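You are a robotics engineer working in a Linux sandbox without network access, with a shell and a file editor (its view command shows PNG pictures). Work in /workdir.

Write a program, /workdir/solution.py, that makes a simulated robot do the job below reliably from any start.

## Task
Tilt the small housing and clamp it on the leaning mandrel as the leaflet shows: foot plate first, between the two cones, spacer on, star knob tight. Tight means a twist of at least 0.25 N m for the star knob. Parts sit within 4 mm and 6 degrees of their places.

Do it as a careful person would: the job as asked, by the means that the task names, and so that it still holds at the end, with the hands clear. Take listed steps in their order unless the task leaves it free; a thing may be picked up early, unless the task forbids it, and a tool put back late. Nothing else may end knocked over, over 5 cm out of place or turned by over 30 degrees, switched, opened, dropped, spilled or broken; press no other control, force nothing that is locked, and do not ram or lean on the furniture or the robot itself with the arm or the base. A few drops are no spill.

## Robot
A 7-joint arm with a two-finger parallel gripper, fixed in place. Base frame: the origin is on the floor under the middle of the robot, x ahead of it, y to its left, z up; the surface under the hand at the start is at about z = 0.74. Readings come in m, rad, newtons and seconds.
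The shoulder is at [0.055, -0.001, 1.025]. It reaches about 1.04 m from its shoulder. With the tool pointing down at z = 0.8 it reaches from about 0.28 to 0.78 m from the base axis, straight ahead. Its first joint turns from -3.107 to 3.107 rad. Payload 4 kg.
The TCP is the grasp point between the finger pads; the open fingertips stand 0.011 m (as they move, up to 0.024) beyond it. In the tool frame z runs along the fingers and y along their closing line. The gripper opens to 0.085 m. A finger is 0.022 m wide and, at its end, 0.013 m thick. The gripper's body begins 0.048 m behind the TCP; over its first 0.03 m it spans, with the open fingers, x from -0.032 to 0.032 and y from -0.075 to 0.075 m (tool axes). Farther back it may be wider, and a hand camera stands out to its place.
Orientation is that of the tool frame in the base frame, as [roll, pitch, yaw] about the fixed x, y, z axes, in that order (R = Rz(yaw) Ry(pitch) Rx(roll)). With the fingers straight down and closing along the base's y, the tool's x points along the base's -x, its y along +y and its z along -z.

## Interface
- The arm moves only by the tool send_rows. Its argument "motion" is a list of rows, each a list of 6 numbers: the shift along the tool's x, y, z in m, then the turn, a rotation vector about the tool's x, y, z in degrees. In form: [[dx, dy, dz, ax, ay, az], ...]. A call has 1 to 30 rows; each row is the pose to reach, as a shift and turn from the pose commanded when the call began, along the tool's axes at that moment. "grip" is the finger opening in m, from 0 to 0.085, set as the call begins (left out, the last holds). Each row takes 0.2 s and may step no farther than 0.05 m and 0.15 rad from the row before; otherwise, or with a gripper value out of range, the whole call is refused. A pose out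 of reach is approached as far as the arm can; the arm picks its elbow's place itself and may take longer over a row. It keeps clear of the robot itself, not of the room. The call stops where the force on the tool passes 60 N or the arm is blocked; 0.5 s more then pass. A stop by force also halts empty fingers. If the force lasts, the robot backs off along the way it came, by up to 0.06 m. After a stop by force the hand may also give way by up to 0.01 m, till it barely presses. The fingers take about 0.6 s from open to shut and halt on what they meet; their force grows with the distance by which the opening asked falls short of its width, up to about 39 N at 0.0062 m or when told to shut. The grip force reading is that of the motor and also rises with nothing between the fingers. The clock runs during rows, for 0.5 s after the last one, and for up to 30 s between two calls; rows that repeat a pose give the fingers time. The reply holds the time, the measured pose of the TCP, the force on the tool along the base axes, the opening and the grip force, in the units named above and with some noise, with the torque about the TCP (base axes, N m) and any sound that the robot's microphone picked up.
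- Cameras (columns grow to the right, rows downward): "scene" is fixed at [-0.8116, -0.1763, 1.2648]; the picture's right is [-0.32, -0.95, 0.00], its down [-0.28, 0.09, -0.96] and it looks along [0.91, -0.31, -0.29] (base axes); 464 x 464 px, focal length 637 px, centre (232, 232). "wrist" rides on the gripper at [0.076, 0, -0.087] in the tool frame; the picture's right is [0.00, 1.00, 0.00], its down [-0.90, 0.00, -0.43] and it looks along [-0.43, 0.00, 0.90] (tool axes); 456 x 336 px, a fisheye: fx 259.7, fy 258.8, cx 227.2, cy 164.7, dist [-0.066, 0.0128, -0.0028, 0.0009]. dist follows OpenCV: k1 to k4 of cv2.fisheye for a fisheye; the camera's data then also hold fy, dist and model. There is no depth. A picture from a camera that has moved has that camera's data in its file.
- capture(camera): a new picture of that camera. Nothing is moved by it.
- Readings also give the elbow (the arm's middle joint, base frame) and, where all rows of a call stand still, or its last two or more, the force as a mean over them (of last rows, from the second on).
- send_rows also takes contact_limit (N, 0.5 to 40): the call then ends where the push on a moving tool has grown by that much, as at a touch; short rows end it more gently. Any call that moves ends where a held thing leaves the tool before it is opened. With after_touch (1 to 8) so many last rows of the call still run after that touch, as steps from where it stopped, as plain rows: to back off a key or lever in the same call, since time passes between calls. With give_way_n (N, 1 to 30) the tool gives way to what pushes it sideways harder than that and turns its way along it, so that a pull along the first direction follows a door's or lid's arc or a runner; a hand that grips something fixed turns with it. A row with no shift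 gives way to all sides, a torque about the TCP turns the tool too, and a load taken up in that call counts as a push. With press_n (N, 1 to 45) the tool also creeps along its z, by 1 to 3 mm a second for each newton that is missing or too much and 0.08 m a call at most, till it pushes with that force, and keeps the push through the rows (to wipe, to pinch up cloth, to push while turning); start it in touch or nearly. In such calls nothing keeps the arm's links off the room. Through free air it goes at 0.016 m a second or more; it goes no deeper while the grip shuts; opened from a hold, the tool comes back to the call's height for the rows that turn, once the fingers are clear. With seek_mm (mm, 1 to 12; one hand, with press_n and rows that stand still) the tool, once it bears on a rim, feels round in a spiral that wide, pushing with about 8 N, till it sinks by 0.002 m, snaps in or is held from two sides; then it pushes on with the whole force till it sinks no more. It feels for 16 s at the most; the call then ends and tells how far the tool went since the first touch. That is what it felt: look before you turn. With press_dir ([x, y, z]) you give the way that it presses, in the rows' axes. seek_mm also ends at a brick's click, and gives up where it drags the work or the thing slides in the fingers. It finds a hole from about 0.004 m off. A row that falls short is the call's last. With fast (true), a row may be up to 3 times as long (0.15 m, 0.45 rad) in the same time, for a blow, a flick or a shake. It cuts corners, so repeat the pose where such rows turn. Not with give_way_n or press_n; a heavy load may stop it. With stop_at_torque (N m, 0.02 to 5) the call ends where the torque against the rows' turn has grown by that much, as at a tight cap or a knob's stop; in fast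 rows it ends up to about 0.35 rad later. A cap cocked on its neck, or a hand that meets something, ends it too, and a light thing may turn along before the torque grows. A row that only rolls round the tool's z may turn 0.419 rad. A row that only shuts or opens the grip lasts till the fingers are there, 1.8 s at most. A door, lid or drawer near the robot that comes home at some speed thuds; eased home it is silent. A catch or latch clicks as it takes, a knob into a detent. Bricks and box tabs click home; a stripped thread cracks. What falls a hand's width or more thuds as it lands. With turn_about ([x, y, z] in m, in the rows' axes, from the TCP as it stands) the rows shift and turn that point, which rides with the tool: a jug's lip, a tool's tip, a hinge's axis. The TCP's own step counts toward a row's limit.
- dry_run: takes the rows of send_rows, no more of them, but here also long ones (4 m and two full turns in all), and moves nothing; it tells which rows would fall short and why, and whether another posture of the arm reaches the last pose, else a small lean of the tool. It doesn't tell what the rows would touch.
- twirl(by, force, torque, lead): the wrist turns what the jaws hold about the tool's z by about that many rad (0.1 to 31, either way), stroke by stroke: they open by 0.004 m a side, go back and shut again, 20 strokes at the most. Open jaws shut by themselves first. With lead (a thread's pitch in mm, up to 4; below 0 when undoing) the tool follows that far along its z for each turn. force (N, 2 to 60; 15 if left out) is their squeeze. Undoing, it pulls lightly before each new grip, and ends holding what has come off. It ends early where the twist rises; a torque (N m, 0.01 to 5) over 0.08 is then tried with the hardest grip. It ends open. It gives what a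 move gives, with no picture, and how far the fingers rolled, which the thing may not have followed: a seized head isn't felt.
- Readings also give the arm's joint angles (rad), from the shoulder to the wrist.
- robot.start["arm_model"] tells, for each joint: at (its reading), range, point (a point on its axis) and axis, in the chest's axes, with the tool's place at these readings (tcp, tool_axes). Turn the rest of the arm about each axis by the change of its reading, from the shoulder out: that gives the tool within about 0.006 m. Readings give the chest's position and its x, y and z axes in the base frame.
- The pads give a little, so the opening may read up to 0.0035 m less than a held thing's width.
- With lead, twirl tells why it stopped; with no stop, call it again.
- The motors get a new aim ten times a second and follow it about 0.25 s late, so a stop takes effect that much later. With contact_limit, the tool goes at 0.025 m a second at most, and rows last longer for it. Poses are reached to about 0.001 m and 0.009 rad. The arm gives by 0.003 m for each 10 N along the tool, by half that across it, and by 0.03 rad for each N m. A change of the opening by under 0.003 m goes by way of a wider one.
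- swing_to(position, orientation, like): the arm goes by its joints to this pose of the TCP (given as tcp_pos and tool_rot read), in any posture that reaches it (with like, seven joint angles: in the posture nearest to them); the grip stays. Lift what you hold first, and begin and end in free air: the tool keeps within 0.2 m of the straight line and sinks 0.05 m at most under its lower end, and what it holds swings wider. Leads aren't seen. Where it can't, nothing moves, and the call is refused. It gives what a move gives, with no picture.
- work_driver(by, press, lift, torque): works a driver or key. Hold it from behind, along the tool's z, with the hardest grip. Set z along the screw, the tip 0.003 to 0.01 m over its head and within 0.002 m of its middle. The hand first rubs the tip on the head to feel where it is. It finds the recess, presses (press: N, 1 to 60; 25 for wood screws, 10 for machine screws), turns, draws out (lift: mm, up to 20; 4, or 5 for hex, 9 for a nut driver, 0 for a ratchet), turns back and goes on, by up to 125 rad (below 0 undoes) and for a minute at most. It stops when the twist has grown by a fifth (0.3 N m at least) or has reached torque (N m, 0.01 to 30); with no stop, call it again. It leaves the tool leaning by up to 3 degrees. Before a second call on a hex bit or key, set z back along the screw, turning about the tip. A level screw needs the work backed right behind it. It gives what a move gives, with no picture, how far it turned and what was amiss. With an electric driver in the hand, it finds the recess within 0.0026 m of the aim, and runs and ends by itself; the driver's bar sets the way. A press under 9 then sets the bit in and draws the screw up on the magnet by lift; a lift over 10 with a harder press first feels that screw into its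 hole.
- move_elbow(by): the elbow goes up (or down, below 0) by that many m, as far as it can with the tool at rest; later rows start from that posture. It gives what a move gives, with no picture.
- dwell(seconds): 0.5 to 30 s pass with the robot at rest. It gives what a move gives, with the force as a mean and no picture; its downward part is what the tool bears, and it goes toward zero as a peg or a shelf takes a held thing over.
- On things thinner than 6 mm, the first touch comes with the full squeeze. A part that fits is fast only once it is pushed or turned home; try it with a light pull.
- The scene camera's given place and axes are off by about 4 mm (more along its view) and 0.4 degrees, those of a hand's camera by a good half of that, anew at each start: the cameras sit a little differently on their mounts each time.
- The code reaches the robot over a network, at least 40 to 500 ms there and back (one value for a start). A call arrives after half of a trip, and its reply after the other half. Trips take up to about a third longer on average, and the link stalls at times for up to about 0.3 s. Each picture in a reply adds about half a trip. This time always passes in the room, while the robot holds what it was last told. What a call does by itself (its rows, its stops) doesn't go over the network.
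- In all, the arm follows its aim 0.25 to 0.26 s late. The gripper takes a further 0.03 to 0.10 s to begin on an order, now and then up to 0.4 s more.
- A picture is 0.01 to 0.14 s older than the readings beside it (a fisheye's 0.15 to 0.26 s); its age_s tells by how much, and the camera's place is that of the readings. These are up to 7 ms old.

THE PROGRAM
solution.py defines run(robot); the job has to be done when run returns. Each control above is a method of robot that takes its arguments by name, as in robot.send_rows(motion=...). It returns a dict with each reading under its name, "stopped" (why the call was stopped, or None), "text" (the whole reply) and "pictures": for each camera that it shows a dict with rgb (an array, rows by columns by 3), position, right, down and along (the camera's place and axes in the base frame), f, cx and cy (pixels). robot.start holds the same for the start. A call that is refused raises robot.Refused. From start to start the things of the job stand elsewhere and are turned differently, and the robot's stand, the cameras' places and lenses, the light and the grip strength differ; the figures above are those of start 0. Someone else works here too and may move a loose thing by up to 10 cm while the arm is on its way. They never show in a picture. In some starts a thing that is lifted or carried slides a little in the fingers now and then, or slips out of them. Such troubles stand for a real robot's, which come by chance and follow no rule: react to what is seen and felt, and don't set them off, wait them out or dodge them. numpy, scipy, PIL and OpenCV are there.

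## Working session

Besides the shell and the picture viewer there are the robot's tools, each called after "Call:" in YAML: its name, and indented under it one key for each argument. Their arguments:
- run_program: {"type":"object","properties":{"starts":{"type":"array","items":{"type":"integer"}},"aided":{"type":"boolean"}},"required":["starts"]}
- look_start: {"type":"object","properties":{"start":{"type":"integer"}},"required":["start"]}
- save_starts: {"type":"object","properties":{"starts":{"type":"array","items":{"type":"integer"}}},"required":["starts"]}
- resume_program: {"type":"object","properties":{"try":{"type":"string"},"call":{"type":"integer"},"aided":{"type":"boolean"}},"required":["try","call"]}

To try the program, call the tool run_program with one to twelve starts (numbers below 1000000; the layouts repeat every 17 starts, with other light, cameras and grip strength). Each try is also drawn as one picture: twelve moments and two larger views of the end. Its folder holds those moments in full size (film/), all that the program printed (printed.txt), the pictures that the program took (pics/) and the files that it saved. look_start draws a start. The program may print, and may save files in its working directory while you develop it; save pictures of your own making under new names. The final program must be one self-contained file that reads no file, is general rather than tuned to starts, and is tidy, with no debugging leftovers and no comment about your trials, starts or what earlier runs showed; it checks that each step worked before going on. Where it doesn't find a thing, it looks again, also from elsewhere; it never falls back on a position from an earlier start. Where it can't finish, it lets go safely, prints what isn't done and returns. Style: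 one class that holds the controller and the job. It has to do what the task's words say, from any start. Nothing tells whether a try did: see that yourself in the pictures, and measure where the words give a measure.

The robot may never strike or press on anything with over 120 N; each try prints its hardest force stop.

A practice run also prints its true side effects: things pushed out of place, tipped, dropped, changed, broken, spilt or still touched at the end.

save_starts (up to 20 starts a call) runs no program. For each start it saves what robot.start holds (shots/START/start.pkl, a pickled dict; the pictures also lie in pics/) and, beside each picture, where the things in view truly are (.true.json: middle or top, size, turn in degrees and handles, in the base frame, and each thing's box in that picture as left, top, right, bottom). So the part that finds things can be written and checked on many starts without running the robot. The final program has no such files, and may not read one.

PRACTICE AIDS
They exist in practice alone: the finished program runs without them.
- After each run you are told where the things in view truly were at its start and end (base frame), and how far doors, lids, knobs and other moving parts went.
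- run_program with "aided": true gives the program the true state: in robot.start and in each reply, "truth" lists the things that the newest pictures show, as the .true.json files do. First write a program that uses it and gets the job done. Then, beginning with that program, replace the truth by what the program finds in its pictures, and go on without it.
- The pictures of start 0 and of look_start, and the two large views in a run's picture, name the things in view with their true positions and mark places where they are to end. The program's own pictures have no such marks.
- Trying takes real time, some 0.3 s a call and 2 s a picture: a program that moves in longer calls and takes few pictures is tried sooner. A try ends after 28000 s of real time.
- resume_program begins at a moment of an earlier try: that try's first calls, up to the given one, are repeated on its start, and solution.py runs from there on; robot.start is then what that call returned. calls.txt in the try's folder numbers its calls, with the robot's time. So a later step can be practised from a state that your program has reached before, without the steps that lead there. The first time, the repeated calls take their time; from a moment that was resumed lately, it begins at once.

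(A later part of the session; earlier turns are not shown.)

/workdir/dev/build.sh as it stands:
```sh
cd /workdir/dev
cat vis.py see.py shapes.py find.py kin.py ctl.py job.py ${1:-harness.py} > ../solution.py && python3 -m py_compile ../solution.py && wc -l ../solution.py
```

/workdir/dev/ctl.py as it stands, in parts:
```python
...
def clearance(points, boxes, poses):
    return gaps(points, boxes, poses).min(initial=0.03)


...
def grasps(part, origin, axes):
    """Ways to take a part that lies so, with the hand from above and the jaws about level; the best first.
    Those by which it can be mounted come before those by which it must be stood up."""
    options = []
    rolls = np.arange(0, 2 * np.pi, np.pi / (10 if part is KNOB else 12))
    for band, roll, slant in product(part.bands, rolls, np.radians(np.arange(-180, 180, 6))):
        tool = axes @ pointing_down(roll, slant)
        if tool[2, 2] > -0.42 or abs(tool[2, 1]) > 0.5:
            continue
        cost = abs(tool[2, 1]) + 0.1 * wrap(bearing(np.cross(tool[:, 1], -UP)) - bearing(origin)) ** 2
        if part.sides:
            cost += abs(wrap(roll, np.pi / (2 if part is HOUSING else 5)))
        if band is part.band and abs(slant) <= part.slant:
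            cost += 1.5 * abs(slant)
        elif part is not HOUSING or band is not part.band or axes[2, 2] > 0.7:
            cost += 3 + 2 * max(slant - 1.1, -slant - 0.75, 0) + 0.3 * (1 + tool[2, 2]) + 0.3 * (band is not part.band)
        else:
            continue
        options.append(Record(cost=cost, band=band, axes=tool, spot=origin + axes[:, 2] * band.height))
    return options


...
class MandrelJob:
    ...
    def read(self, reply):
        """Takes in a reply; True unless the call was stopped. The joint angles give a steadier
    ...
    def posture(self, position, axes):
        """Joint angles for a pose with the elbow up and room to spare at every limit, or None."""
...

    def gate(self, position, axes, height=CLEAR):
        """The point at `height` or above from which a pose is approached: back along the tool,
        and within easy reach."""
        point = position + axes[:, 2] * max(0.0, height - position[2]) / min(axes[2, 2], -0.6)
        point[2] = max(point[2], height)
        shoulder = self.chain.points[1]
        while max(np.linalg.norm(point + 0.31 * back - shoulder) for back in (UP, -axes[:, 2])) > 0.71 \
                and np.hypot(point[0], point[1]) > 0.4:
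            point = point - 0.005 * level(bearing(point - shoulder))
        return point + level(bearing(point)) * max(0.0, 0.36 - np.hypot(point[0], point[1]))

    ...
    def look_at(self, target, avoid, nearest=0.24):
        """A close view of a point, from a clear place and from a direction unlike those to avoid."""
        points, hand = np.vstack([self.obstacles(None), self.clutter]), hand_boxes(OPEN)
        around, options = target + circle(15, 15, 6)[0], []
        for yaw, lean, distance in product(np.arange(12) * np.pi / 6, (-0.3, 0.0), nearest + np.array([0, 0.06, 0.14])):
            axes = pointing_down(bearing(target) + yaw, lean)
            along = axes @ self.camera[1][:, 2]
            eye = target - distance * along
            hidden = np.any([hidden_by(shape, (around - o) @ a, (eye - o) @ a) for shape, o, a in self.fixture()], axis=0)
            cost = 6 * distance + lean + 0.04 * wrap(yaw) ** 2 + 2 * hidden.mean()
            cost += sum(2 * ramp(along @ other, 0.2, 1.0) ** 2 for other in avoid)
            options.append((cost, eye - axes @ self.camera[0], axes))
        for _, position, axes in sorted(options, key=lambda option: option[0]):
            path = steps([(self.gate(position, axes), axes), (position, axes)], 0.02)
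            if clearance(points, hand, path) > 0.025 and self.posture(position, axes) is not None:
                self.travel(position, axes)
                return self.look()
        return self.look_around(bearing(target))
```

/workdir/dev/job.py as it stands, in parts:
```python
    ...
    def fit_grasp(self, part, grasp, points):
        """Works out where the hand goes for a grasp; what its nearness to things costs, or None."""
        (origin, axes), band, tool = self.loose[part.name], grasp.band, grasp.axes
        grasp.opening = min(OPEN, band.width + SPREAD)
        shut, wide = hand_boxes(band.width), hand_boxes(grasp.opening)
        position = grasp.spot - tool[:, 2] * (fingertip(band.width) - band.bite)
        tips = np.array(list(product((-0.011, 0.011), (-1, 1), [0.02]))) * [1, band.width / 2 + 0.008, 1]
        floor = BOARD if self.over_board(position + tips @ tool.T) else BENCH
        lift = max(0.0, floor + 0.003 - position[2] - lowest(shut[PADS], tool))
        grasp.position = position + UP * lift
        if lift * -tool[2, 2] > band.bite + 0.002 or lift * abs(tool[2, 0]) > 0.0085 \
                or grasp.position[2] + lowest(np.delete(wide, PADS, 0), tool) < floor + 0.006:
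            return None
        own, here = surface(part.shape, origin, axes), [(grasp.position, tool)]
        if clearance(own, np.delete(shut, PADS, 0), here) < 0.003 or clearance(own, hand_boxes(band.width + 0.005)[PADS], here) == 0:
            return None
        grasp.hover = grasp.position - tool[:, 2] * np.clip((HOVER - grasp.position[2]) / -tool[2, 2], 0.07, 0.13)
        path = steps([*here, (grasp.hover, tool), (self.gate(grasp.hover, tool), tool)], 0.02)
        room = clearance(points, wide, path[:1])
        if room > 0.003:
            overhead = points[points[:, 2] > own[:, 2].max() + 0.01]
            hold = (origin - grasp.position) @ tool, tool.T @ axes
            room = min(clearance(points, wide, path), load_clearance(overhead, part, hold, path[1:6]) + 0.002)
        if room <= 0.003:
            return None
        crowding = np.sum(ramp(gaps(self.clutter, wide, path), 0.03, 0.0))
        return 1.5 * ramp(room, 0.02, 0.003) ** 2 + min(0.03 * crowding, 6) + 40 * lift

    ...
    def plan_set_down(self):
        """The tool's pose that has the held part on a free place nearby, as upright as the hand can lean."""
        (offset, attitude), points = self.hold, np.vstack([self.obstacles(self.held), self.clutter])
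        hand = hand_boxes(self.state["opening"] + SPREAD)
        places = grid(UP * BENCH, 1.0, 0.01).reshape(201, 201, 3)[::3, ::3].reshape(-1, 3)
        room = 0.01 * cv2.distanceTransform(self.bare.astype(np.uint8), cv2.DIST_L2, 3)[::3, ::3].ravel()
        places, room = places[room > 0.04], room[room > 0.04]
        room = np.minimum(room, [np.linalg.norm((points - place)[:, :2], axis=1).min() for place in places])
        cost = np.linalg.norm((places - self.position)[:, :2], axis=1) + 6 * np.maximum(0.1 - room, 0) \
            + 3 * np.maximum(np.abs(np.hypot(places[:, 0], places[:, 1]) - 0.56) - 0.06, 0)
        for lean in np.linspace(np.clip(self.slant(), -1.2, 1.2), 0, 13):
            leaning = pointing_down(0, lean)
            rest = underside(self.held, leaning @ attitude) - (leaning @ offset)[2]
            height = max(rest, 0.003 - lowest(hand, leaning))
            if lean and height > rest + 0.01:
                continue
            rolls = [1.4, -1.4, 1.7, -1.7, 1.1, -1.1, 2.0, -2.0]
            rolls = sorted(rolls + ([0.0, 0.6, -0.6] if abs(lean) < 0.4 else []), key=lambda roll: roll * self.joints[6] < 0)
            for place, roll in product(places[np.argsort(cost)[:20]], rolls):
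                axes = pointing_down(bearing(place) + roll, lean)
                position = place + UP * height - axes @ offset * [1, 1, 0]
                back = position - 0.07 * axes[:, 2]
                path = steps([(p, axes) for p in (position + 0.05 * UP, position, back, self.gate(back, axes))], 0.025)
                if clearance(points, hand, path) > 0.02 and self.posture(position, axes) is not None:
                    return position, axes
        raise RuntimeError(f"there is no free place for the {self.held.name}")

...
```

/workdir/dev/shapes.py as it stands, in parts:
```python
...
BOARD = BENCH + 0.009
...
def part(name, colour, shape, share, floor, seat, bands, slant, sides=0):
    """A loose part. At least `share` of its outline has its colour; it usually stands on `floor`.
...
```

View /workdir/start0/pics/000_scene.png

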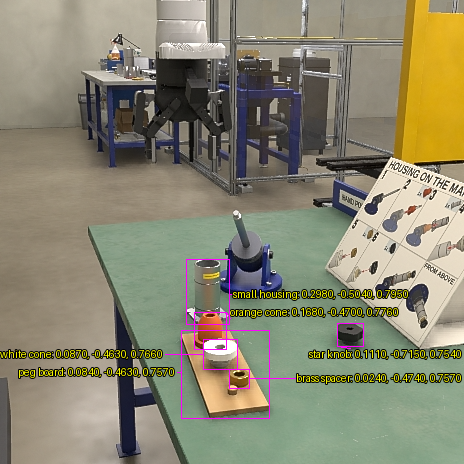

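```bash
cd /workdir/dev; sh build.sh; ls ../runs | tail -40
```

```text
1494 ../solution.py
004_start2
005_start2
006_start2
007_start2
008_start2
009_start2
011_start0
011_start10
011_start11
011_start12
011_start4
011_start6
012_start2
013_start12
013_start2
014_start0
014_start1
014_start10
014_start11
014_start12
014_start3
014_start4
014_start5
014_start6
014_start7
014_start8
014_start9
015_start6
016_start1
016_start10
016_start13
016_start14
016_start15
016_start16
016_start17
016_start2
016_start3
016_start5
016_start8
016_start9
```

```bash
cd /workdir/dev; python3 - <<'E'
s=open('ctl.py').read()
s=s.replace("""    for band, roll, slant in product(part.bands, rolls, np.radians(np.arange(-180, 180, 6))):""","""    for (rank, band), roll, slant in product(enumerate(part.bands), rolls, np.radians(np.arange(-180, 180, 6))):""")
s=s.replace("0.3 * (1 + tool[2, 2]) + 0.3 * (band is not part.band)","0.3 * (1 + tool[2, 2]) + 0.5 * rank ** 2")
open('ctl.py','w').write(s)
E
sh build.sh
```

```text
1494 ../solution.py
```

Call:
run_program:
  starts: [0,1,3,8]
  aided: true

```text
start 0: the program ran to its end; ended at 930 s after 390 calls; force stops 0; side effects: none; picture: runs/017_start0/film.png
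truly, at the start (base frame, m): orange cone middle [0.168, -0.47, 0.776], turned 175.0 degrees; small housing middle [0.298, -0.504, 0.795], turned -84.0 degrees; white cone middle [0.087, -0.463, 0.766], turned 175.0 degrees; brass spacer middle [0.024, -0.474, 0.757], turned -38.0 degrees; star knob middle [0.111, -0.715, 0.754], turned 48.0 degrees; peg board middle [0.084, -0.463, 0.757], turned 175.0 degrees
truly, at the end (base frame, m): orange cone middle [0.382, -0.609, 0.862], turned -151.0 degrees; small housing middle [0.356, -0.595, 0.886], turned 153.0 degrees; white cone middle [0.323, -0.576, 0.918], turned -174.0 degrees; brass spacer middle [0.307, -0.566, 0.934], turned 0.0 degrees; star knob middle [0.293, -0.558, 0.949], turned 85.0 degrees; peg board middle [0.084, -0.463, 0.757], turned 175.0 degrees
Trouble: the star knob slipped out of the fingers.
Trouble: the star knob slipped out of the fingers.
Trouble: the star knob slipped out of the fingers.
Trouble: the star knob slipped out of the fingers.
Done: the housing is clamped on the mandrel and the star knob is tight.
cpu 43

start 1: the program ran to its end; ended at 534 s after 180 calls; force stops 0; side effects: none; picture: runs/017_start1/film.png
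truly, at the start (base frame, m): orange cone middle [0.519, 0.293, 0.776], turned -68.0 degrees; small housing middle [0.337, 0.383, 0.795], turned -149.0 degrees; white cone middle [0.55, 0.216, 0.766], turned -68.0 degrees; brass spacer middle [0.582, 0.135, 0.757], turned -68.0 degrees; star knob middle [0.638, 0.386, 0.754], turned -64.0 degrees; peg board middle [0.551, 0.214, 0.757], turned -68.0 degrees
truly, at the end (base frame, m): orange cone middle [0.373, 0.56, 0.862], turned -29.0 degrees; small housing middle [0.38, 0.531, 0.886], turned -165.0 degrees; white cone middle [0.39, 0.495, 0.918], turned 20.0 degrees; brass spacer middle [0.395, 0.476, 0.934], turned 20.0 degrees; star knob middle [0.4, 0.46, 0.949], turned -173.0 degrees; leaflet middle [0.657, 0.662, 0.873], turned -57.0 degrees
Done: the housing is clamped on the mandrel and the star knob is tight.
cpu 10

start 3: the program ran to its end; ended at 617 s after 205 calls; force stops 0; side effects: none; picture: runs/017_start3/film.png
truly, at the start (base frame, m): orange cone middle [0.551, 0.233, 0.776], turned -60.0 degrees; small housing middle [0.371, 0.354, 0.795], turned -41.0 degrees; white cone middle [0.592, 0.162, 0.766], turned -60.0 degrees; brass spacer middle [0.637, 0.086, 0.757], turned -60.0 degrees; star knob middle [0.751, 0.23, 0.754], turned 107.0 degrees
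truly, at the end (base frame, m): orange cone middle [0.444, 0.418, 0.862], turned 48.0 degrees; small housing middle [0.452, 0.39, 0.886], turned -75.0 degrees; white cone middle [0.461, 0.353, 0.918], turned 24.0 degrees; brass spacer middle [0.466, 0.335, 0.934], turned 24.0 degrees; star knob middle [0.47, 0.319, 0.949], turned 173.0 degrees; peg board middle [0.594, 0.16, 0.757], turned -60.0 degrees
Trouble: there is no room to take the spacer.
Trouble: there is no room to take the spacer.
Done: the housing is clamped on the mandrel and the star knob is tight.
cpu 18

start 8: the program ran to its end; ended at 538 s after 182 calls; force stops 0; side effects: none; picture: runs/017_start8/film.png
truly, at the start (base frame, m): orange cone middle [0.439, 0.299, 0.776], turned -60.0 degrees; small housing middle [0.17, 0.675, 0.795], turned 19.0 degrees; white cone middle [0.481, 0.228, 0.766], turned -60.0 degrees; brass spacer middle [0.527, 0.18, 0.757], turned 71.0 degrees; star knob middle [0.688, 0.316, 0.754], turned -76.0 degrees; peg board middle [0.482, 0.225, 0.757], turned -60.0 degrees
truly, at the end (base frame, m): orange cone middle [0.373, 0.489, 0.862], turned 48.0 degrees; small housing middle [0.381, 0.46, 0.886], turned -76.0 degrees; white cone middle [0.391, 0.424, 0.918], turned 35.0 degrees; brass spacer middle [0.395, 0.405, 0.934], turned 124.0 degrees; star knob middle [0.4, 0.389, 0.949], turned -4.0 degrees; peg board middle [0.482, 0.225, 0.757], turned -60.0 degrees
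Done: the housing is clamped on the mandrel and the star knob is tight.
cpu 10
```

```bash
cd /workdir/runs; cut -c1-190 017_start0/full.txt
```

```text
16 t27 mandrel [ 401.1 -620.1  843.7] [150.12  40.  ] mount [ 1.8  4.4 -0.9 -5.1 -1.4 -2. ] ['orange cone', 'star knob', 'housing', 'white cone', 'spacer']
16 t27  plan orange cone [ 168.3 -470.9  773.9] tilt 0 band 25 slant -0 lean -0 cost 0.02
22 t37  plan orange cone [ 167.  -469.2  773.9] tilt 0 band 25 slant 0 lean 0 cost -0.01
30 t49  take True 0.0422 38.7 [ 0.4 -0.5 39.4]
33 t55  hold [-4.1  0.9 41.4] moved [-4.3  1.5  2. ] [ 0.  -0.6  0. ] err [-1.3  0.1  0.5]
39 t64  push 137.0 True 137.3 F [-1.  -1.   0.2] q [-0.8 -0.8  1.7]
40 t67  push 92.0 True 92.6 F [-2.1 -3.2  1.1] q [-0.8 -0.8  1.7]
42 t74  push -1.0 True 2.9 F [-3.3 -2.5  8.3] q [ 0.1 -0.1  0.6]
48 t85 SEAT orange cone 3.5 merit 0.81 skew 0 true [-0.2  0.2  1.7] tilt 50
48 t85  plan housing [ 296.8 -502.6  838.7] tilt 0 band 99 slant 24 lean 24 cost 1.21
53 t96  plan housing [ 298.1 -503.7  838.5] tilt 0 band 99 slant 24 lean 24 cost 1.07
60 t106  take True 0.0492 38.7 [-40.2  -0.2 101. ]
63 t114  hold [-41.3   0.9 102.8] moved [-0.7 -0.2  1.9] [-0.1 -0.2 -1.6] err [ 0.9 -0.3 -2.4]
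69 t123  push 137.0 True 137.0 F [-1.5  0.5 -1. ] q [ 0.6 -2.1  1. ]
    # 70 129.0 push/seat row 26: the force on the tool changed b F2 {}
    # 73 132.5 push/seat row 2: the force on the tool changed by F1 {}
    # 76 136.1 push/seat row 3: the force on the tool changed by F2 {}
78 t138  push 9.0 False 18.1 F [-1.5 -0.4 -1.3] q [ 0.6 -2.5  1.2]
86 t156 SEAT housing 12.9 merit 0.80 skew 2 true [-1.1  0.2 12.1] tilt 51
86 t156  plan white cone [  86.  -462.6  777.7] tilt 0 band 28 slant 0 lean -0 cost 0.07
91 t164  plan white cone [  86.6 -463.5  778.4] tilt 0 band 28 slant 0 lean -0 cost -0.08
100 t176  take True 0.0556 38.7 [ 1.   0.3 38.1]
103 t182  hold [ 0.6  1.  38.2] moved [-0.2  0.7  0.1] [-0.  -0.4  0. ] err [-1.2  1.7 -0.7]
108 t190  push 137.0 True 136.5 F [-0.5  0.5 -0.6] q [-0.5 -1.1  2. ]
109 t192  push 97.0 True 100.1 F [-1.6 -0.3  9.3] q [-0.5 -1.2  2. ]
115 t204 SEAT white cone 99.3 merit 0.59 skew -0 true [  0.   -0.6 100.1] tilt 50
115 t204  plan spacer [  23.3 -474.2  758.3] tilt 0 band 10 slant 0 lean -0 cost 0.55
120 t213  plan spacer [  24.  -473.4  758.2] tilt 0 band 10 slant 0 lean -0 cost 0.30
130 t227  take True 0.0297 38.2 [-0.4 -0.7 27.9]
133 t234  hold [-1.4  0.8 28.3] moved [-0.6  1.5  0.5] [ 0. -3.  0.] err [-1.1  1.   1. ]
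135 t238  push 142.0 True 141.8 F [-2.7 -2.  -0.1] q [-0.8 -1.   1.9]
136 t239  push 131.0 True 132.6 F [-3.9 -0.5  6.8] q [-0.8 -1.   1.9]
141 t249 SEAT spacer 133.6 merit 0.81 skew 0 true [  0.2   0.1 133.8] tilt 50
141 t249  plan star knob [ 112.6 -716.1  760.8] tilt 0 band 21 slant 6 lean 6 cost 0.16
146 t260  plan star knob [ 110.4 -714.5  761.1] tilt 0 band 21 slant 6 lean 6 cost 0.01
154 t271  take True 0.048 38.4 [-2.1  0.2 30.9]
    # 155 274.1 carry/put_on row 10: the held thing left the tool; t F2 {}
Trouble: the star knob slipped out of the fingers.
166 t298  examine star knob True tilt 48 err [-0.7  0.7  1.7] ([0.119, -0.685, 0.758], 48)
166 t298  plan star knob [ 114.9 -688.3  764.3] tilt 48 band 21 slant 54 lean 6 cost 3.11
171 t314  plan star knob [ 114.9 -687.4  763.5] tilt 48 band 21 slant 48 lean -0 cost 2.95
177 t324  take True 0.0481 38.9 [-15.4   0.5  24. ]
177 t324  setdown [  72.4 -609.2  767.5] slant 48 lean 48
    # 178 329.4 carry/set_down/fetch row 26: the held thing left the tool; t F4 {}
Trouble: the star knob slipped out of the fingers.
189 t350  examine star knob True tilt 91 err [-0.3  0.5 -0.6] ([0.076, -0.61, 0.763], 90)
189 t350  plan star knob [  80.4 -614.7  762.2] tilt 91 band 21 slant 78 lean -13 cost 3.58
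194 t364  plan star knob [  79.9 -613.9  761.8] tilt 91 band 21 slant 78 lean -13 cost 3.43
202 t375  take True 0.0477 37.8 [-20.5   0.1  14.4]
202 t375  setdown [  74.  -609.6  773.8] slant 78 lean 69
205 t381  hold [-21.2   0.7  14.4] moved [-0.7  0.8 -0.3] [-0.2  0.8  0.6] err [-1.8  0.2 -0.7]
    # 206 384.8 set_down/fetch row 12: the force on the tool changed b F1 {}
209 t389  set [-2.3  1.6 -1.   0.6 -0.1  1.6  2. ]
    # 210 391.8 travel/look_at/examine  F0 {'out of reach, approa': 'row 9 (row 9: joint 6 at its end (1 is at the shoulder); short by 0.009 m and 0.0 rad)'}
219 t411  examine star knob True tilt 0 err [0.5 0.6 0. ] ([0.08, -0.61, 0.754], 0)
219 t411  plan star knob [  80.5 -609.4  761. ] tilt 0 band 21 slant 0 lean 0 cost 0.00
224 t422  plan star knob [  79.8 -608.   760.5] tilt 0 band 21 slant 0 lean -0 cost -0.15
230 t431  take True 0.048 38.5 [-0.5  0.4 32.1]
    # 231 436.0 carry/put_on row 20: the held thing left the tool; t F1 {'heard': 'thud'}
Trouble: the star knob slipped out of the fingers.
242 t460  examine star knob False False ([0.455, -0.442, 0.758], 44)
253 t487  examine star knob True tilt 45 err [-0.3  0.3  0.7] ([0.455, -0.442, 0.758], 44)
253 t487  plan star knob [ 458.9 -444.4  763.6] tilt 45 band 21 slant 42 lean -3 cost 3.08
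258 t499  plan star knob [ 458.4 -444.4  763. ] tilt 45 band 21 slant 42 lean -3 cost 2.93
265 t510  take True 0.0483 38.8 [-13.6   0.6  24.5]
265 t510  setdown [ 414.4 -455.5  767.4] slant 42 lean 42
268 t517  hold [-14.6   0.7  21.1] moved [ 0.7  0.1 -1.7] [-0.  -6.7  0.3] err [-0.8  1.1 -3.6]
    # 269 520.5 set_down/fetch row 11: the force on the tool changed b F1 {}
272 t525  set [-0.   1.1  0.9  1.4 -0.1  0.9 -1.6]
282 t552  examine star knob True tilt 0 err [ 0.2 -0.4  0. ] ([0.41, -0.461, 0.754], 0)
282 t552  plan star knob [ 410.2 -461.4  761. ] tilt 0 band 21 slant 0 lean 0 cost 0.00
287 t564  plan star knob [ 409.7 -461.1  760.8] tilt 0 band 21 slant -0 lean -0 cost -0.15
293 t574  take True 0.0478 37.9 [-0.3  0.  29.1]
    # 294 576.0 carry/put_on row 7: the held thing left the tool; th F3 {}
Trouble: the star knob slipped out of the fingers.
304 t595  examine star knob True tilt 180 err [0.7 1.3 0.8] ([0.44, -0.538, 0.754], 180)
304 t595  plan star knob [ 440.7 -536.7  747.8] tilt 180 band 21 slant 138 lean -42 cost 6.74
309 t608  plan star knob [ 438.9 -537.2  747.5] tilt 180 band 21 slant 138 lean -42 cost 6.61
316 t618  take True 0.048 38.4 [-6.6 -0.3  3.7]
316 t618  setdown [ 380.2 -459.6  764.7] slant 138 lean 63
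321 t634  hold [-5.6  0.6  3. ] moved [ 0.9  0.9 -0.7] [ 0.1 -0.3 -0.1] err [0.1 0.1 0.2]
    # 322 637.8 set_down/fetch row 12: the force on the tool changed b F1 {}
    # 325 641.5 back_off/set_down  F1 {'out of reach, approa': 'row 4 (row 4: joint 6 at its end (1 is at the shoulder); short by 0.007 m and 0.0 rad)'}
325 t642  set [-0.5  1.6  0.9  0.2  0.   2.1 -2.1]
    # 326 643.9 travel/look_at/examine  F1 {'out of reach, approa': 'row 7 (row 7: joint 6 at its end (1 is at the shoulder); short by 0.035 m and 0.017 rad)'}
    # 327 644.8 travel/look_at/examine  F1 {'out of reach, approa': 'row 1 (row 1: joint 6 at its end (1 is at the shoulder); short by 0.033 m and 0.017 rad)'}
336 t665  examine star knob True tilt 0 err [0.1 1.  0. ] ([0.391, -0.459, 0.754], 0)
336 t665  plan star knob [ 391.1 -458.   761. ] tilt 0 band 21 slant 0 lean 0 cost 0.00
341 t678  plan star knob [ 389.7 -458.   760.9] tilt 0 band 21 slant -0 lean 0 cost -0.15
349 t689  take True 0.0482 39.0 [-1.   0.7 32.5]
352 t696  hold [ 0.5  1.  31.2] moved [ 1.   0.2 -1.3] [-0.3  1.6  0.1] err [-0.7  0.1  0.4]
    # 358 704.2 start_thread/put_on row 6: the force on the tool changed by F2 {}
370 t734 SEAT star knob 158.9 merit 0.72 skew -41 true [ -0.1   0.  159.2] tilt 50
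    # 376 810.7 tighten/put_on/_run_code  F1 {'fingers rolled': 14.992}
    # 381 877.4 tighten/put_on/_run_code  F1 {'fingers rolled': 14.835}
    # 383 915.9 tighten/put_on/_run_code t the wrist rose to the torque asked fo F1 {'fingers rolled': 4.241}
389 t929 SEAT star knob 149.9 merit 0.81 skew -45 true [  0.5   0.  149.2] tilt 50
Done: the housing is clamped on the mandrel and the star knob is tight.
cpu 43
```

```bash
cd /workdir/runs; cut -c1-190 017_start3/full.txt | grep -v push; cut -c1-190 017_start8/full.txt | grep -v -e push
```

```text
16 t33 mandrel [438.1 440.2 843.6] [284.93  40.02] mount [-2.3  1.2  1.4 -0.9 -0.4 -0.3] ['orange cone', 'white cone', 'spacer', 'star knob', 'housing']
16 t33  plan orange cone [551.8 233.3 774. ] tilt 0 band 25 slant -0 lean 0 cost 0.04
21 t46  plan orange cone [550.8 232.9 773.4] tilt 0 band 25 slant 0 lean -0 cost -0.11
27 t58  take True 0.043 28.5 [ 0.4  0.6 39.2]
31 t68  hold [-0.4  0.2 39.8] moved [-0.9 -0.5  0.6] [-0.1  0.4  0. ] err [0.3 0.1 0.8]
45 t99 SEAT orange cone 3.0 merit 0.81 skew 0 true [-0.7  0.   2.4] tilt 50
45 t99  plan housing [371.3 354.5 839.3] tilt 0 band 99 slant 6 lean 6 cost 0.16
50 t110  plan housing [370.6 353.8 839.2] tilt 0 band 99 slant 6 lean 6 cost 0.01
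60 t127  take True 0.0503 28.6 [-10.7  -0.3 109.6]
63 t135  hold [-10.    0.5 109.3] moved [ 1.   0.8 -0.3] [-0.  -0.2  0.5] err [ 0.9 -0.7  0.4]
74 t164 SEAT housing 12.3 merit 0.80 skew 0 true [-1.7 -0.2 12.9] tilt 50
74 t164  plan white cone [592.2 161.9 776.9] tilt 0 band 28 slant 0 lean -0 cost 0.00
79 t176  plan white cone [592.  162.3 776.8] tilt 0 band 28 slant 0 lean -0 cost -0.15
87 t191  take True 0.054 28.1 [-0.5  0.1 36.6]
90 t199  hold [-0.4  0.2 36.5] moved [ 0.1  0.1 -0. ] [ 0.  -0.1  0. ] err [-0.2  0.7  0.4]
100 t221 SEAT white cone 100.1 merit 0.82 skew 0 true [ -0.3   0.4 100.5] tilt 50
Trouble: there is no room to take the spacer.
110 t245  examine spacer True tilt 0 err [-0.3  0.7  0. ] ([0.637, 0.086, 0.757], 0)
110 t245  plan spacer [636.7  86.7 758.5] tilt 0 band 10 slant 0 lean 0 cost 0.17
Trouble: there is no room to take the spacer.
125 t282  examine spacer True tilt 0 err [-0.9  1.4  0. ] ([0.637, 0.086, 0.757], 0)
125 t282  plan spacer [636.1  87.4 758.5] tilt 0 band 10 slant 0 lean 0 cost 0.13
130 t294  plan spacer [636.7  85.5 758.6] tilt 0 band 10 slant -0 lean -0 cost -0.00
137 t308  take True 0.0289 28.3 [-0.5 -1.1 26.7]
140 t316  hold [-1.6 -0.1 27.8] moved [-0.8  1.   1.1] [-0.  -1.7 -0. ] err [-0.1 -0.   0.8]
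152 t339 SEAT spacer 134.6 merit 0.91 skew 0 true [ -0.6   0.4 134.8] tilt 50
152 t339  plan star knob [751.2 231.3 760.5] tilt 0 band 21 slant 6 lean 6 cost 0.16
157 t352  plan star knob [750.6 230.6 760.8] tilt 0 band 21 slant 6 lean 6 cost 0.01
163 t364  take True 0.0482 28.3 [-1.7 -0.4 30.1]
166 t372  hold [-2.3  0.1 30.9] moved [-1.   0.5  0.7] [-0.1  1.3 -0.1] err [-0.7  0.9  1. ]
    # 172 382.9 start_thread/put_on row 6: the force on the tool changed by F0 {}
184 t415 SEAT star knob 159.0 merit 0.90 skew -40 true [  0.    0.3 159.2] tilt 50
    # 192 493.7 tighten/put_on/_run_code  F1 {'fingers rolled': 14.992}
    # 195 559.8 tighten/put_on/_run_code  F0 {'fingers rolled': 14.992}
    # 198 600.7 tighten/put_on/_run_code t the wrist rose to the torque asked fo F1 {'fingers rolled': 3.979}
204 t615 SEAT star knob 151.0 merit 0.94 skew -42 true [  0.1   0.4 149.7] tilt 50
Done: the housing is clamped on the mandrel and the star knob is tight.
cpu 18
17 t34 mandrel [367.4 511.3 843.5] [285.22  40.02] mount [ 2.  -0.4 -3.2  1.  -0.1 -3. ] ['orange cone', 'white cone', 'spacer', 'star knob', 'housing']
17 t34  plan orange cone [438.8 300.7 773.9] tilt 0 band 25 slant 0 lean 0 cost 0.07
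22 t46  plan orange cone [439.1 298.7 773.4] tilt 0 band 25 slant 0 lean -0 cost -0.08
30 t60  take True 0.043 36.2 [-0.1  0.2 39.4]
34 t70  hold [-0.2  1.1 40.3] moved [-0.5  0.9  0.8] [ 0.1  0.8 -0. ] err [0.  1.4 2.4]
55 t107 SEAT orange cone 2.3 merit 0.72 skew 0 true [-0.6  0.5  2.5] tilt 50
55 t107  plan housing [169.  675.8 839.1] tilt 0 band 99 slant -0 lean -0 cost 0.03
60 t116  plan housing [172.  675.3 839. ] tilt 0 band 99 slant 0 lean -0 cost -0.11
68 t129  take True 0.0502 36.6 [  1.   -0.3 109.5]
72 t141  hold [  0.2   1.1 109.4] moved [-0.3  1.2 -0.2] [-0.1 -0.3 -0.3] err [-0.1 -0.1  0.8]
83 t169 SEAT housing 13.3 merit 0.59 skew -1 true [-1.6  0.3 12.9] tilt 50
83 t169  plan white cone [480.4 228.1 776.6] tilt 0 band 28 slant 0 lean -0 cost 0.02
88 t182  plan white cone [480.  227.4 776.5] tilt 0 band 28 slant 0 lean -0 cost -0.13
94 t192  take True 0.0561 36.3 [-0.2  0.3 38.9]
97 t201  hold [-0.8  1.2 39.4] moved [-0.2  0.8  0.5] [-0.1 -0.8 -0. ] err [-0.4  0.8  1.8]
107 t222 SEAT white cone 100.6 merit 0.59 skew -0 true [ -0.3   0.1 100.8] tilt 50
107 t222  plan spacer [526.9 179.4 758.1] tilt 0 band 10 slant -6 lean -6 cost 0.93
112 t232  plan spacer [528.3 178.9 758.1] tilt 0 band 10 slant -6 lean -6 cost 0.72
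119 t244  take True 0.0293 36.8 [ 0.9  0.  28.5]
122 t251  hold [ 1.2  1.  28.7] moved [0.5 1.  0.2] [ 0.  -1.1 -0. ] err [0.4 1.6 2.2]
130 t268 SEAT spacer 135.1 merit 0.93 skew 0 true [ -0.5   1.3 134.9] tilt 50
130 t268  plan star knob [686.7 317.  760.9] tilt 0 band 21 slant 6 lean 6 cost 0.16
135 t279  plan star knob [689.  314.2 760.9] tilt 0 band 21 slant 6 lean 6 cost 0.01
143 t292  take True 0.0482 37.0 [-2.1 -0.  30.7]
146 t300  hold [-3.7  1.1 32.1] moved [-2.2  1.2  1.3] [-0.1  1.5  0.3] err [-0.5  1.   2.3]
    # 152 310.0 start_thread/put_on row 7: the force on the tool changed by F1 {}
164 t342 SEAT star knob 160.2 merit 0.84 skew 24 true [ -0.6   0.6 160.2] tilt 50
    # 170 418.1 tighten/put_on/_run_code  F1 {'fingers rolled': 14.992}
    # 172 482.5 tighten/put_on/_run_code  F1 {'fingers rolled': 14.992}
    # 175 523.6 tighten/put_on/_run_code t the wrist rose to the torque asked fo F1 {'fingers rolled': 3.805}
181 t536 SEAT star knob 150.6 merit 0.86 skew -0 true [ -0.6   0.6 150.7] tilt 50
Done: the housing is clamped on the mandrel and the star knob is tight.
cpu 10
```

View /workdir/runs/017_start0/film.png

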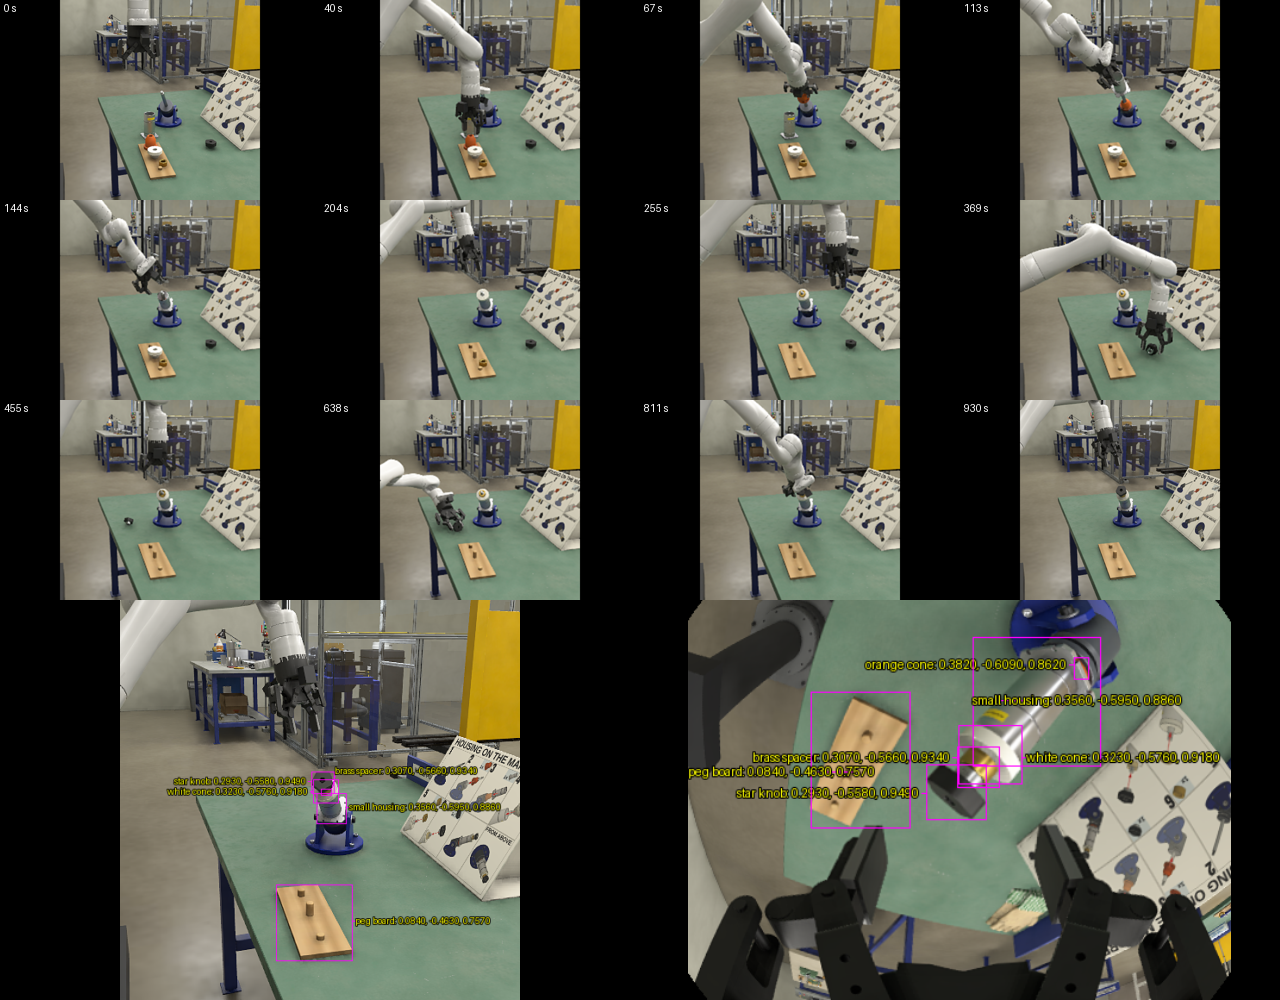

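```bash
cd /workdir/dev; python3 - <<'E'
s=open('job.py').read()
s=s.replace("overhead = points[points[:, 2] > own[:, 2].max() + 0.01]","overhead = points[points[:, 2] > max(own[:, 2].max() + 0.01, BOARD + 0.03)]")
s=s.replace("""                if clearance(points, hand, path) > 0.02 and self.posture(position, axes) is not None:
                    return position, axes
        raise RuntimeError(f"there is no free""","""                if clearance(points, hand, path) > 0.02 and self.reachable([position, back], axes):
                    return position, axes
        raise RuntimeError(f"there is no free""")
s=s.replace("""            if extra is not None and grasp.cost + extra < best.cost \\
                    and all(self.posture(point, grasp.axes) is not None for point in (grasp.position, grasp.hover)):
""","""            if extra is not None and grasp.cost + extra < best.cost \\
                    and self.reachable([grasp.position, grasp.hover], grasp.axes):
""")
s=s.replace("rolls = [1.4, -1.4, 1.7, -1.7, 1.1, -1.1, 2.0, -2.0]","rolls = [1.1, -1.1, 1.4, -1.4, 1.7, -1.7, 2.0, -2.0]")
open('job.py','w').write(s)
s=open('ctl.py').read()
s=s.replace("""    def gate(self""","""    def reachable(self, positions, axes):
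        return all(self.posture(position, axes) is not None for position in positions)

    def gate(self""")
s=s.replace("and self.posture(position, axes) is not None:\n                self.travel","and self.reachable([position], axes):\n                self.travel")
open('ctl.py','w').write(s)
E
sh build.sh
```

```text
1497 ../solution.py
```

Call:
run_program:
  starts: [2,4,6,7,9,10,11,12,13,14,15,16]
  aided: true

```text
start 2: the program ran to its end; ended at 469 s after 181 calls; force stops 0; side effects: none; picture: runs/018_start2/film.png
truly, at the start (base frame, m): orange cone middle [0.301, 0.25, 0.776], turned -37.0 degrees; small housing middle [0.181, 0.615, 0.795], turned 125.0 degrees; white cone middle [0.367, 0.201, 0.766], turned -37.0 degrees; brass spacer middle [0.438, 0.149, 0.757], turned -37.0 degrees; star knob middle [0.551, 0.202, 0.754], turned -133.0 degrees; peg board middle [0.369, 0.199, 0.757], turned -37.0 degrees
truly, at the end (base frame, m): orange cone middle [0.338, 0.454, 0.862], turned 39.0 degrees; small housing middle [0.345, 0.425, 0.886], turned 105.0 degrees; white cone middle [0.355, 0.389, 0.918], turned 30.0 degrees; brass spacer middle [0.36, 0.37, 0.935], turned 43.0 degrees; star knob middle [0.364, 0.354, 0.949], turned -96.0 degrees; peg board middle [0.369, 0.199, 0.757], turned -37.0 degrees
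Done: the housing is clamped on the mandrel and the star knob is tight.
cpu 11

start 4: the program ran to its end; ended at 576 s after 229 calls; force stops 0; side effects: none; picture: runs/018_start4/film.png
truly, at the start (base frame, m): orange cone middle [0.409, 0.201, 0.776], turned -53.0 degrees; small housing middle [0.133, 0.533, 0.795], turned -15.0 degrees; white cone middle [0.458, 0.136, 0.766], turned -53.0 degrees; brass spacer middle [0.529, 0.079, 0.757], turned -106.0 degrees; star knob middle [0.579, 0.328, 0.754], turned 10.0 degrees
truly, at the end (base frame, m): orange cone middle [0.338, 0.454, 0.862], turned 43.0 degrees; small housing middle [0.345, 0.425, 0.886], turned -76.0 degrees; white cone middle [0.355, 0.389, 0.918], turned 29.0 degrees; brass spacer middle [0.36, 0.37, 0.935], turned 20.0 degrees; star knob middle [0.364, 0.354, 0.949], turned 41.0 degrees; leaflet middle [0.66, 0.519, 0.873], turned -50.0 degrees; peg board middle [0.46, 0.133, 0.757], turned -53.0 degrees
Trouble: the orange cone slipped out of the fingers.
Trouble: the spacer slipped out of the fingers.
Done: the housing is clamped on the mandrel and the star knob is tight.
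cpu 17

start 6: the program ran to its end; ended at 528 s after 180 calls; force stops 0; side effects: none; picture: runs/018_start6/film.png
truly, at the start (base frame, m): orange cone middle [0.405, 0.296, 0.776], turned -32.0 degrees; small housing middle [0.198, 0.49, 0.795], turned 110.0 degrees; white cone middle [0.474, 0.253, 0.766], turned -32.0 degrees; brass spacer middle [0.549, 0.207, 0.757], turned -32.0 degrees; star knob middle [0.601, 0.366, 0.754], turned 12.0 degrees
truly, at the end (base frame, m): orange cone middle [0.408, 0.524, 0.862], turned 45.0 degrees; small housing middle [0.416, 0.496, 0.886], turned 13.0 degrees; white cone middle [0.426, 0.459, 0.918], turned 34.0 degrees; brass spacer middle [0.431, 0.441, 0.934], turned 47.0 degrees; star knob middle [0.435, 0.425, 0.949], turned -128.0 degrees; peg board middle [0.477, 0.252, 0.757], turned -32.0 degrees
Done: the housing is clamped on the mandrel and the star knob is tight.
cpu 11

start 7: the program ran to its end; ended at 1075 s after 394 calls; force stops 0; side effects: none; picture: runs/018_start7/film.png
truly, at the start (base frame, m): orange cone middle [0.327, 0.323, 0.776], turned -51.0 degrees; small housing middle [0.142, 0.618, 0.795], turned -15.0 degrees; white cone middle [0.379, 0.26, 0.766], turned -51.0 degrees; brass spacer middle [0.434, 0.192, 0.757], turned -51.0 degrees; star knob middle [0.487, 0.304, 0.754], turned -100.0 degrees; peg board middle [0.38, 0.257, 0.757], turned -51.0 degrees
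truly, at the end (base frame, m): orange cone middle [0.302, 0.56, 0.862], turned -27.0 degrees; small housing middle [0.31, 0.531, 0.886], turned -68.0 degrees; white cone middle [0.32, 0.495, 0.918], turned 38.0 degrees; brass spacer middle [0.325, 0.476, 0.935], turned 28.0 degrees; star knob middle [0.329, 0.46, 0.949], turned -66.0 degrees; leaflet middle [0.537, 0.685, 0.873], turned -53.0 degrees; peg board middle [0.38, 0.256, 0.757], turned -51.0 degrees
Trouble: the white cone slipped out of the fingers.
Trouble: the spacer slipped out of the fingers.
Trouble: the spacer slipped out of the fingers.
Done: the housing is clamped on the mandrel and the star knob is tight.
cpu 58

start 9: the program ran to its end; ended at 521 s after 195 calls; force stops 0; side effects: none; picture: runs/018_start9/film.png
truly, at the start (base frame, m): orange cone middle [0.475, 0.261, 0.776], turned -50.0 degrees; small housing middle [0.246, 0.398, 0.795], turned 12.0 degrees; white cone middle [0.527, 0.198, 0.766], turned -50.0 degrees; brass spacer middle [0.564, 0.147, 0.757], turned -21.0 degrees; star knob middle [0.585, 0.385, 0.754], turned -49.0 degrees
truly, at the end (base frame, m): orange cone middle [0.373, 0.489, 0.862], turned 39.0 degrees; small housing middle [0.381, 0.461, 0.886], turned -76.0 degrees; white cone middle [0.39, 0.424, 0.918], turned 57.0 degrees; brass spacer middle [0.395, 0.405, 0.934], turned 141.0 degrees; star knob middle [0.4, 0.39, 0.949], turned 16.0 degrees; leaflet middle [0.662, 0.544, 0.873], turned -41.0 degrees; peg board middle [0.529, 0.195, 0.757], turned -50.0 degrees
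Done: the housing is clamped on the mandrel and the star knob is tight.
cpu 11

start 10: the program ran to its end; ended at 522 s after 205 calls; force stops 0; side effects: none; picture: runs/018_start10/film.png
truly, at the start (base frame, m): orange cone middle [0.424, -0.168, 0.776], turned -82.0 degrees; small housing middle [0.529, 0.397, 0.795], turned -150.0 degrees; white cone middle [0.436, -0.249, 0.766], turned -82.0 degrees; brass spacer middle [0.46, -0.315, 0.757], turned 16.0 degrees; star knob middle [0.669, -0.226, 0.754], turned 6.0 degrees; peg board middle [0.436, -0.252, 0.757], turned -82.0 degrees
truly, at the end (base frame, m): small housing middle [0.495, 0.106, 0.886], turned 150.0 degrees; white cone middle [0.476, 0.073, 0.918], turned -3.0 degrees; brass spacer middle [0.466, 0.057, 0.934], turned 172.0 degrees; star knob middle [0.458, 0.043, 0.949], turned 151.0 degrees; leaflet middle [0.733, 0.08, 0.873], turned -98.0 degrees; peg board middle [0.436, -0.252, 0.757], turned -82.0 degrees
Done: the housing is clamped on the mandrel and the star knob is tight.
cpu 12

start 11: the program ran to its end; ended at 610 s after 250 calls; force stops 0; side effects: none; picture: runs/018_start11/film.png
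truly, at the start (base frame, m): orange cone middle [0.559, -0.121, 0.776], turned -107.0 degrees; small housing middle [0.524, 0.11, 0.795], turned -130.0 degrees; white cone middle [0.535, -0.2, 0.766], turned -107.0 degrees; brass spacer middle [0.51, -0.284, 0.757], turned -107.0 degrees; star knob middle [0.705, -0.289, 0.754], turned -73.0 degrees; peg board middle [0.534, -0.203, 0.757], turned -107.0 degrees
truly, at the end (base frame, m): orange cone middle [0.66, 0.082, 0.862], turned -82.0 degrees; small housing middle [0.645, 0.056, 0.886], turned 153.0 degrees; white cone middle [0.626, 0.023, 0.918], turned 139.0 degrees; brass spacer middle [0.616, 0.007, 0.934], turned 40.0 degrees; star knob middle [0.608, -0.007, 0.949], turned -29.0 degrees; leaflet middle [0.915, -0.075, 0.873], turned -105.0 degrees; peg board middle [0.534, -0.203, 0.757], turned -107.0 degrees
Trouble: the white cone slipped out of the fingers.
Done: the housing is clamped on the mandrel and the star knob is tight.
cpu 18

start 12: the program ran to its end; ended at 519 s after 190 calls; force stops 0; side effects: none; picture: runs/018_start12/film.png
truly, at the start (base frame, m): orange cone middle [0.37, 0.33, 0.776], turned -56.0 degrees; small housing middle [0.284, 0.397, 0.795], turned -42.0 degrees; white cone middle [0.417, 0.262, 0.766], turned -56.0 degrees; brass spacer middle [0.466, 0.19, 0.757], turned -56.0 degrees; star knob middle [0.555, 0.309, 0.754], turned -23.0 degrees; peg board middle [0.418, 0.26, 0.757], turned -56.0 degrees
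truly, at the end (base frame, m): orange cone middle [0.302, 0.489, 0.862], turned 32.0 degrees; small housing middle [0.31, 0.46, 0.886], turned 107.0 degrees; white cone middle [0.32, 0.424, 0.918], turned 18.0 degrees; brass spacer middle [0.325, 0.405, 0.934], turned 24.0 degrees; star knob middle [0.329, 0.389, 0.949], turned 16.0 degrees; peg board middle [0.417, 0.26, 0.757], turned -56.0 degrees; leaflet middle [0.594, 0.603, 0.873], turned -25.0 degrees
Trouble: the spacer slipped out of the fingers.
Done: the housing is clamped on the mandrel and the star knob is tight.
cpu 15

start 13: the program ran to its end; ended at 545 s after 183 calls; force stops 0; side effects: none; picture: runs/018_start13/film.png
truly, at the start (base frame, m): orange cone middle [0.344, 0.343, 0.776], turned -48.0 degrees; small housing middle [0.257, 0.524, 0.795], turned 29.0 degrees; white cone middle [0.399, 0.282, 0.766], turned -48.0 degrees; brass spacer middle [0.458, 0.216, 0.757], turned -48.0 degrees; star knob middle [0.571, 0.41, 0.754], turned -50.0 degrees; peg board middle [0.401, 0.28, 0.757], turned -48.0 degrees
truly, at the end (base frame, m): orange cone middle [0.373, 0.56, 0.862], turned -26.0 degrees; small housing middle [0.381, 0.531, 0.886], turned -76.0 degrees; white cone middle [0.39, 0.495, 0.918], turned 24.0 degrees; brass spacer middle [0.395, 0.476, 0.935], turned 24.0 degrees; star knob middle [0.4, 0.46, 0.949], turned -8.0 degrees; peg board middle [0.402, 0.279, 0.757], turned -48.0 degrees
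Done: the housing is clamped on the mandrel and the star knob is tight.
cpu 12

start 14: the program ran to its end; ended at 724 s after 307 calls; force stops 0; side effects: none; picture: runs/018_start14/film.png
truly, at the start (base frame, m): orange cone middle [0.552, 0.293, 0.776], turned -52.0 degrees; small housing middle [0.194, 0.53, 0.795], turned -51.0 degrees; white cone middle [0.603, 0.228, 0.766], turned -52.0 degrees; brass spacer middle [0.658, 0.159, 0.757], turned -52.0 degrees; star knob middle [0.649, 0.373, 0.754], turned -48.0 degrees
truly, at the end (base frame, m): orange cone middle [0.408, 0.524, 0.862], turned 96.0 degrees; small housing middle [0.416, 0.496, 0.886], turned -79.0 degrees; white cone middle [0.426, 0.459, 0.918], turned 27.0 degrees; brass spacer middle [0.431, 0.441, 0.935], turned 26.0 degrees; star knob middle [0.435, 0.425, 0.949], turned -109.0 degrees; leaflet middle [0.688, 0.644, 0.873], turned -34.0 degrees
Trouble: the orange cone slipped out of the fingers.
Trouble: the orange cone slipped out of the fingers.
Trouble: the orange cone slipped out of the fingers.
Trouble: the white cone slipped out of the fingers.
Done: the housing is clamped on the mandrel and the star knob is tight.
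cpu 26

start 15: the program ran to its end; ended at 570 s after 208 calls; force stops 0; side effects: none; picture: runs/018_start15/film.png
truly, at the start (base frame, m): orange cone middle [0.435, 0.202, 0.776], turned -46.0 degrees; small housing middle [0.212, 0.41, 0.795], turned -95.0 degrees; white cone middle [0.492, 0.143, 0.766], turned -46.0 degrees; brass spacer middle [0.553, 0.08, 0.757], turned -46.0 degrees; star knob middle [0.648, 0.377, 0.754], turned -33.0 degrees; peg board middle [0.494, 0.141, 0.757], turned -46.0 degrees
truly, at the end (base frame, m): orange cone middle [0.338, 0.454, 0.862], turned 46.0 degrees; small housing middle [0.345, 0.425, 0.886], turned -166.0 degrees; white cone middle [0.355, 0.389, 0.918], turned 30.0 degrees; brass spacer middle [0.36, 0.37, 0.935], turned 25.0 degrees; star knob middle [0.364, 0.354, 0.949], turned -27.0 degrees; peg board middle [0.494, 0.141, 0.757], turned -46.0 degrees
Done: the housing is clamped on the mandrel and the star knob is tight.
cpu 11

start 16: the program ran to its end; ended at 548 s after 177 calls; force stops 0; side effects: none; picture: runs/018_start16/film.png
truly, at the start (base frame, m): orange cone middle [0.544, 0.184, 0.776], turned -38.0 degrees; small housing middle [0.257, 0.528, 0.795], turned 138.0 degrees; white cone middle [0.609, 0.134, 0.766], turned -38.0 degrees; brass spacer middle [0.679, 0.08, 0.757], turned -38.0 degrees; star knob middle [0.673, 0.233, 0.754], turned 61.0 degrees
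truly, at the end (base frame, m): orange cone middle [0.479, 0.454, 0.862], turned 59.0 degrees; small housing middle [0.487, 0.425, 0.886], turned 106.0 degrees; white cone middle [0.497, 0.389, 0.918], turned 42.0 degrees; brass spacer middle [0.502, 0.37, 0.935], turned 42.0 degrees; star knob middle [0.506, 0.354, 0.949], turned 136.0 degrees; leaflet middle [0.726, 0.554, 0.873], turned -63.0 degrees; peg board middle [0.612, 0.131, 0.757], turned -38.0 degrees
Done: the housing is clamped on the mandrel and the star knob is tight.
cpu 11
```

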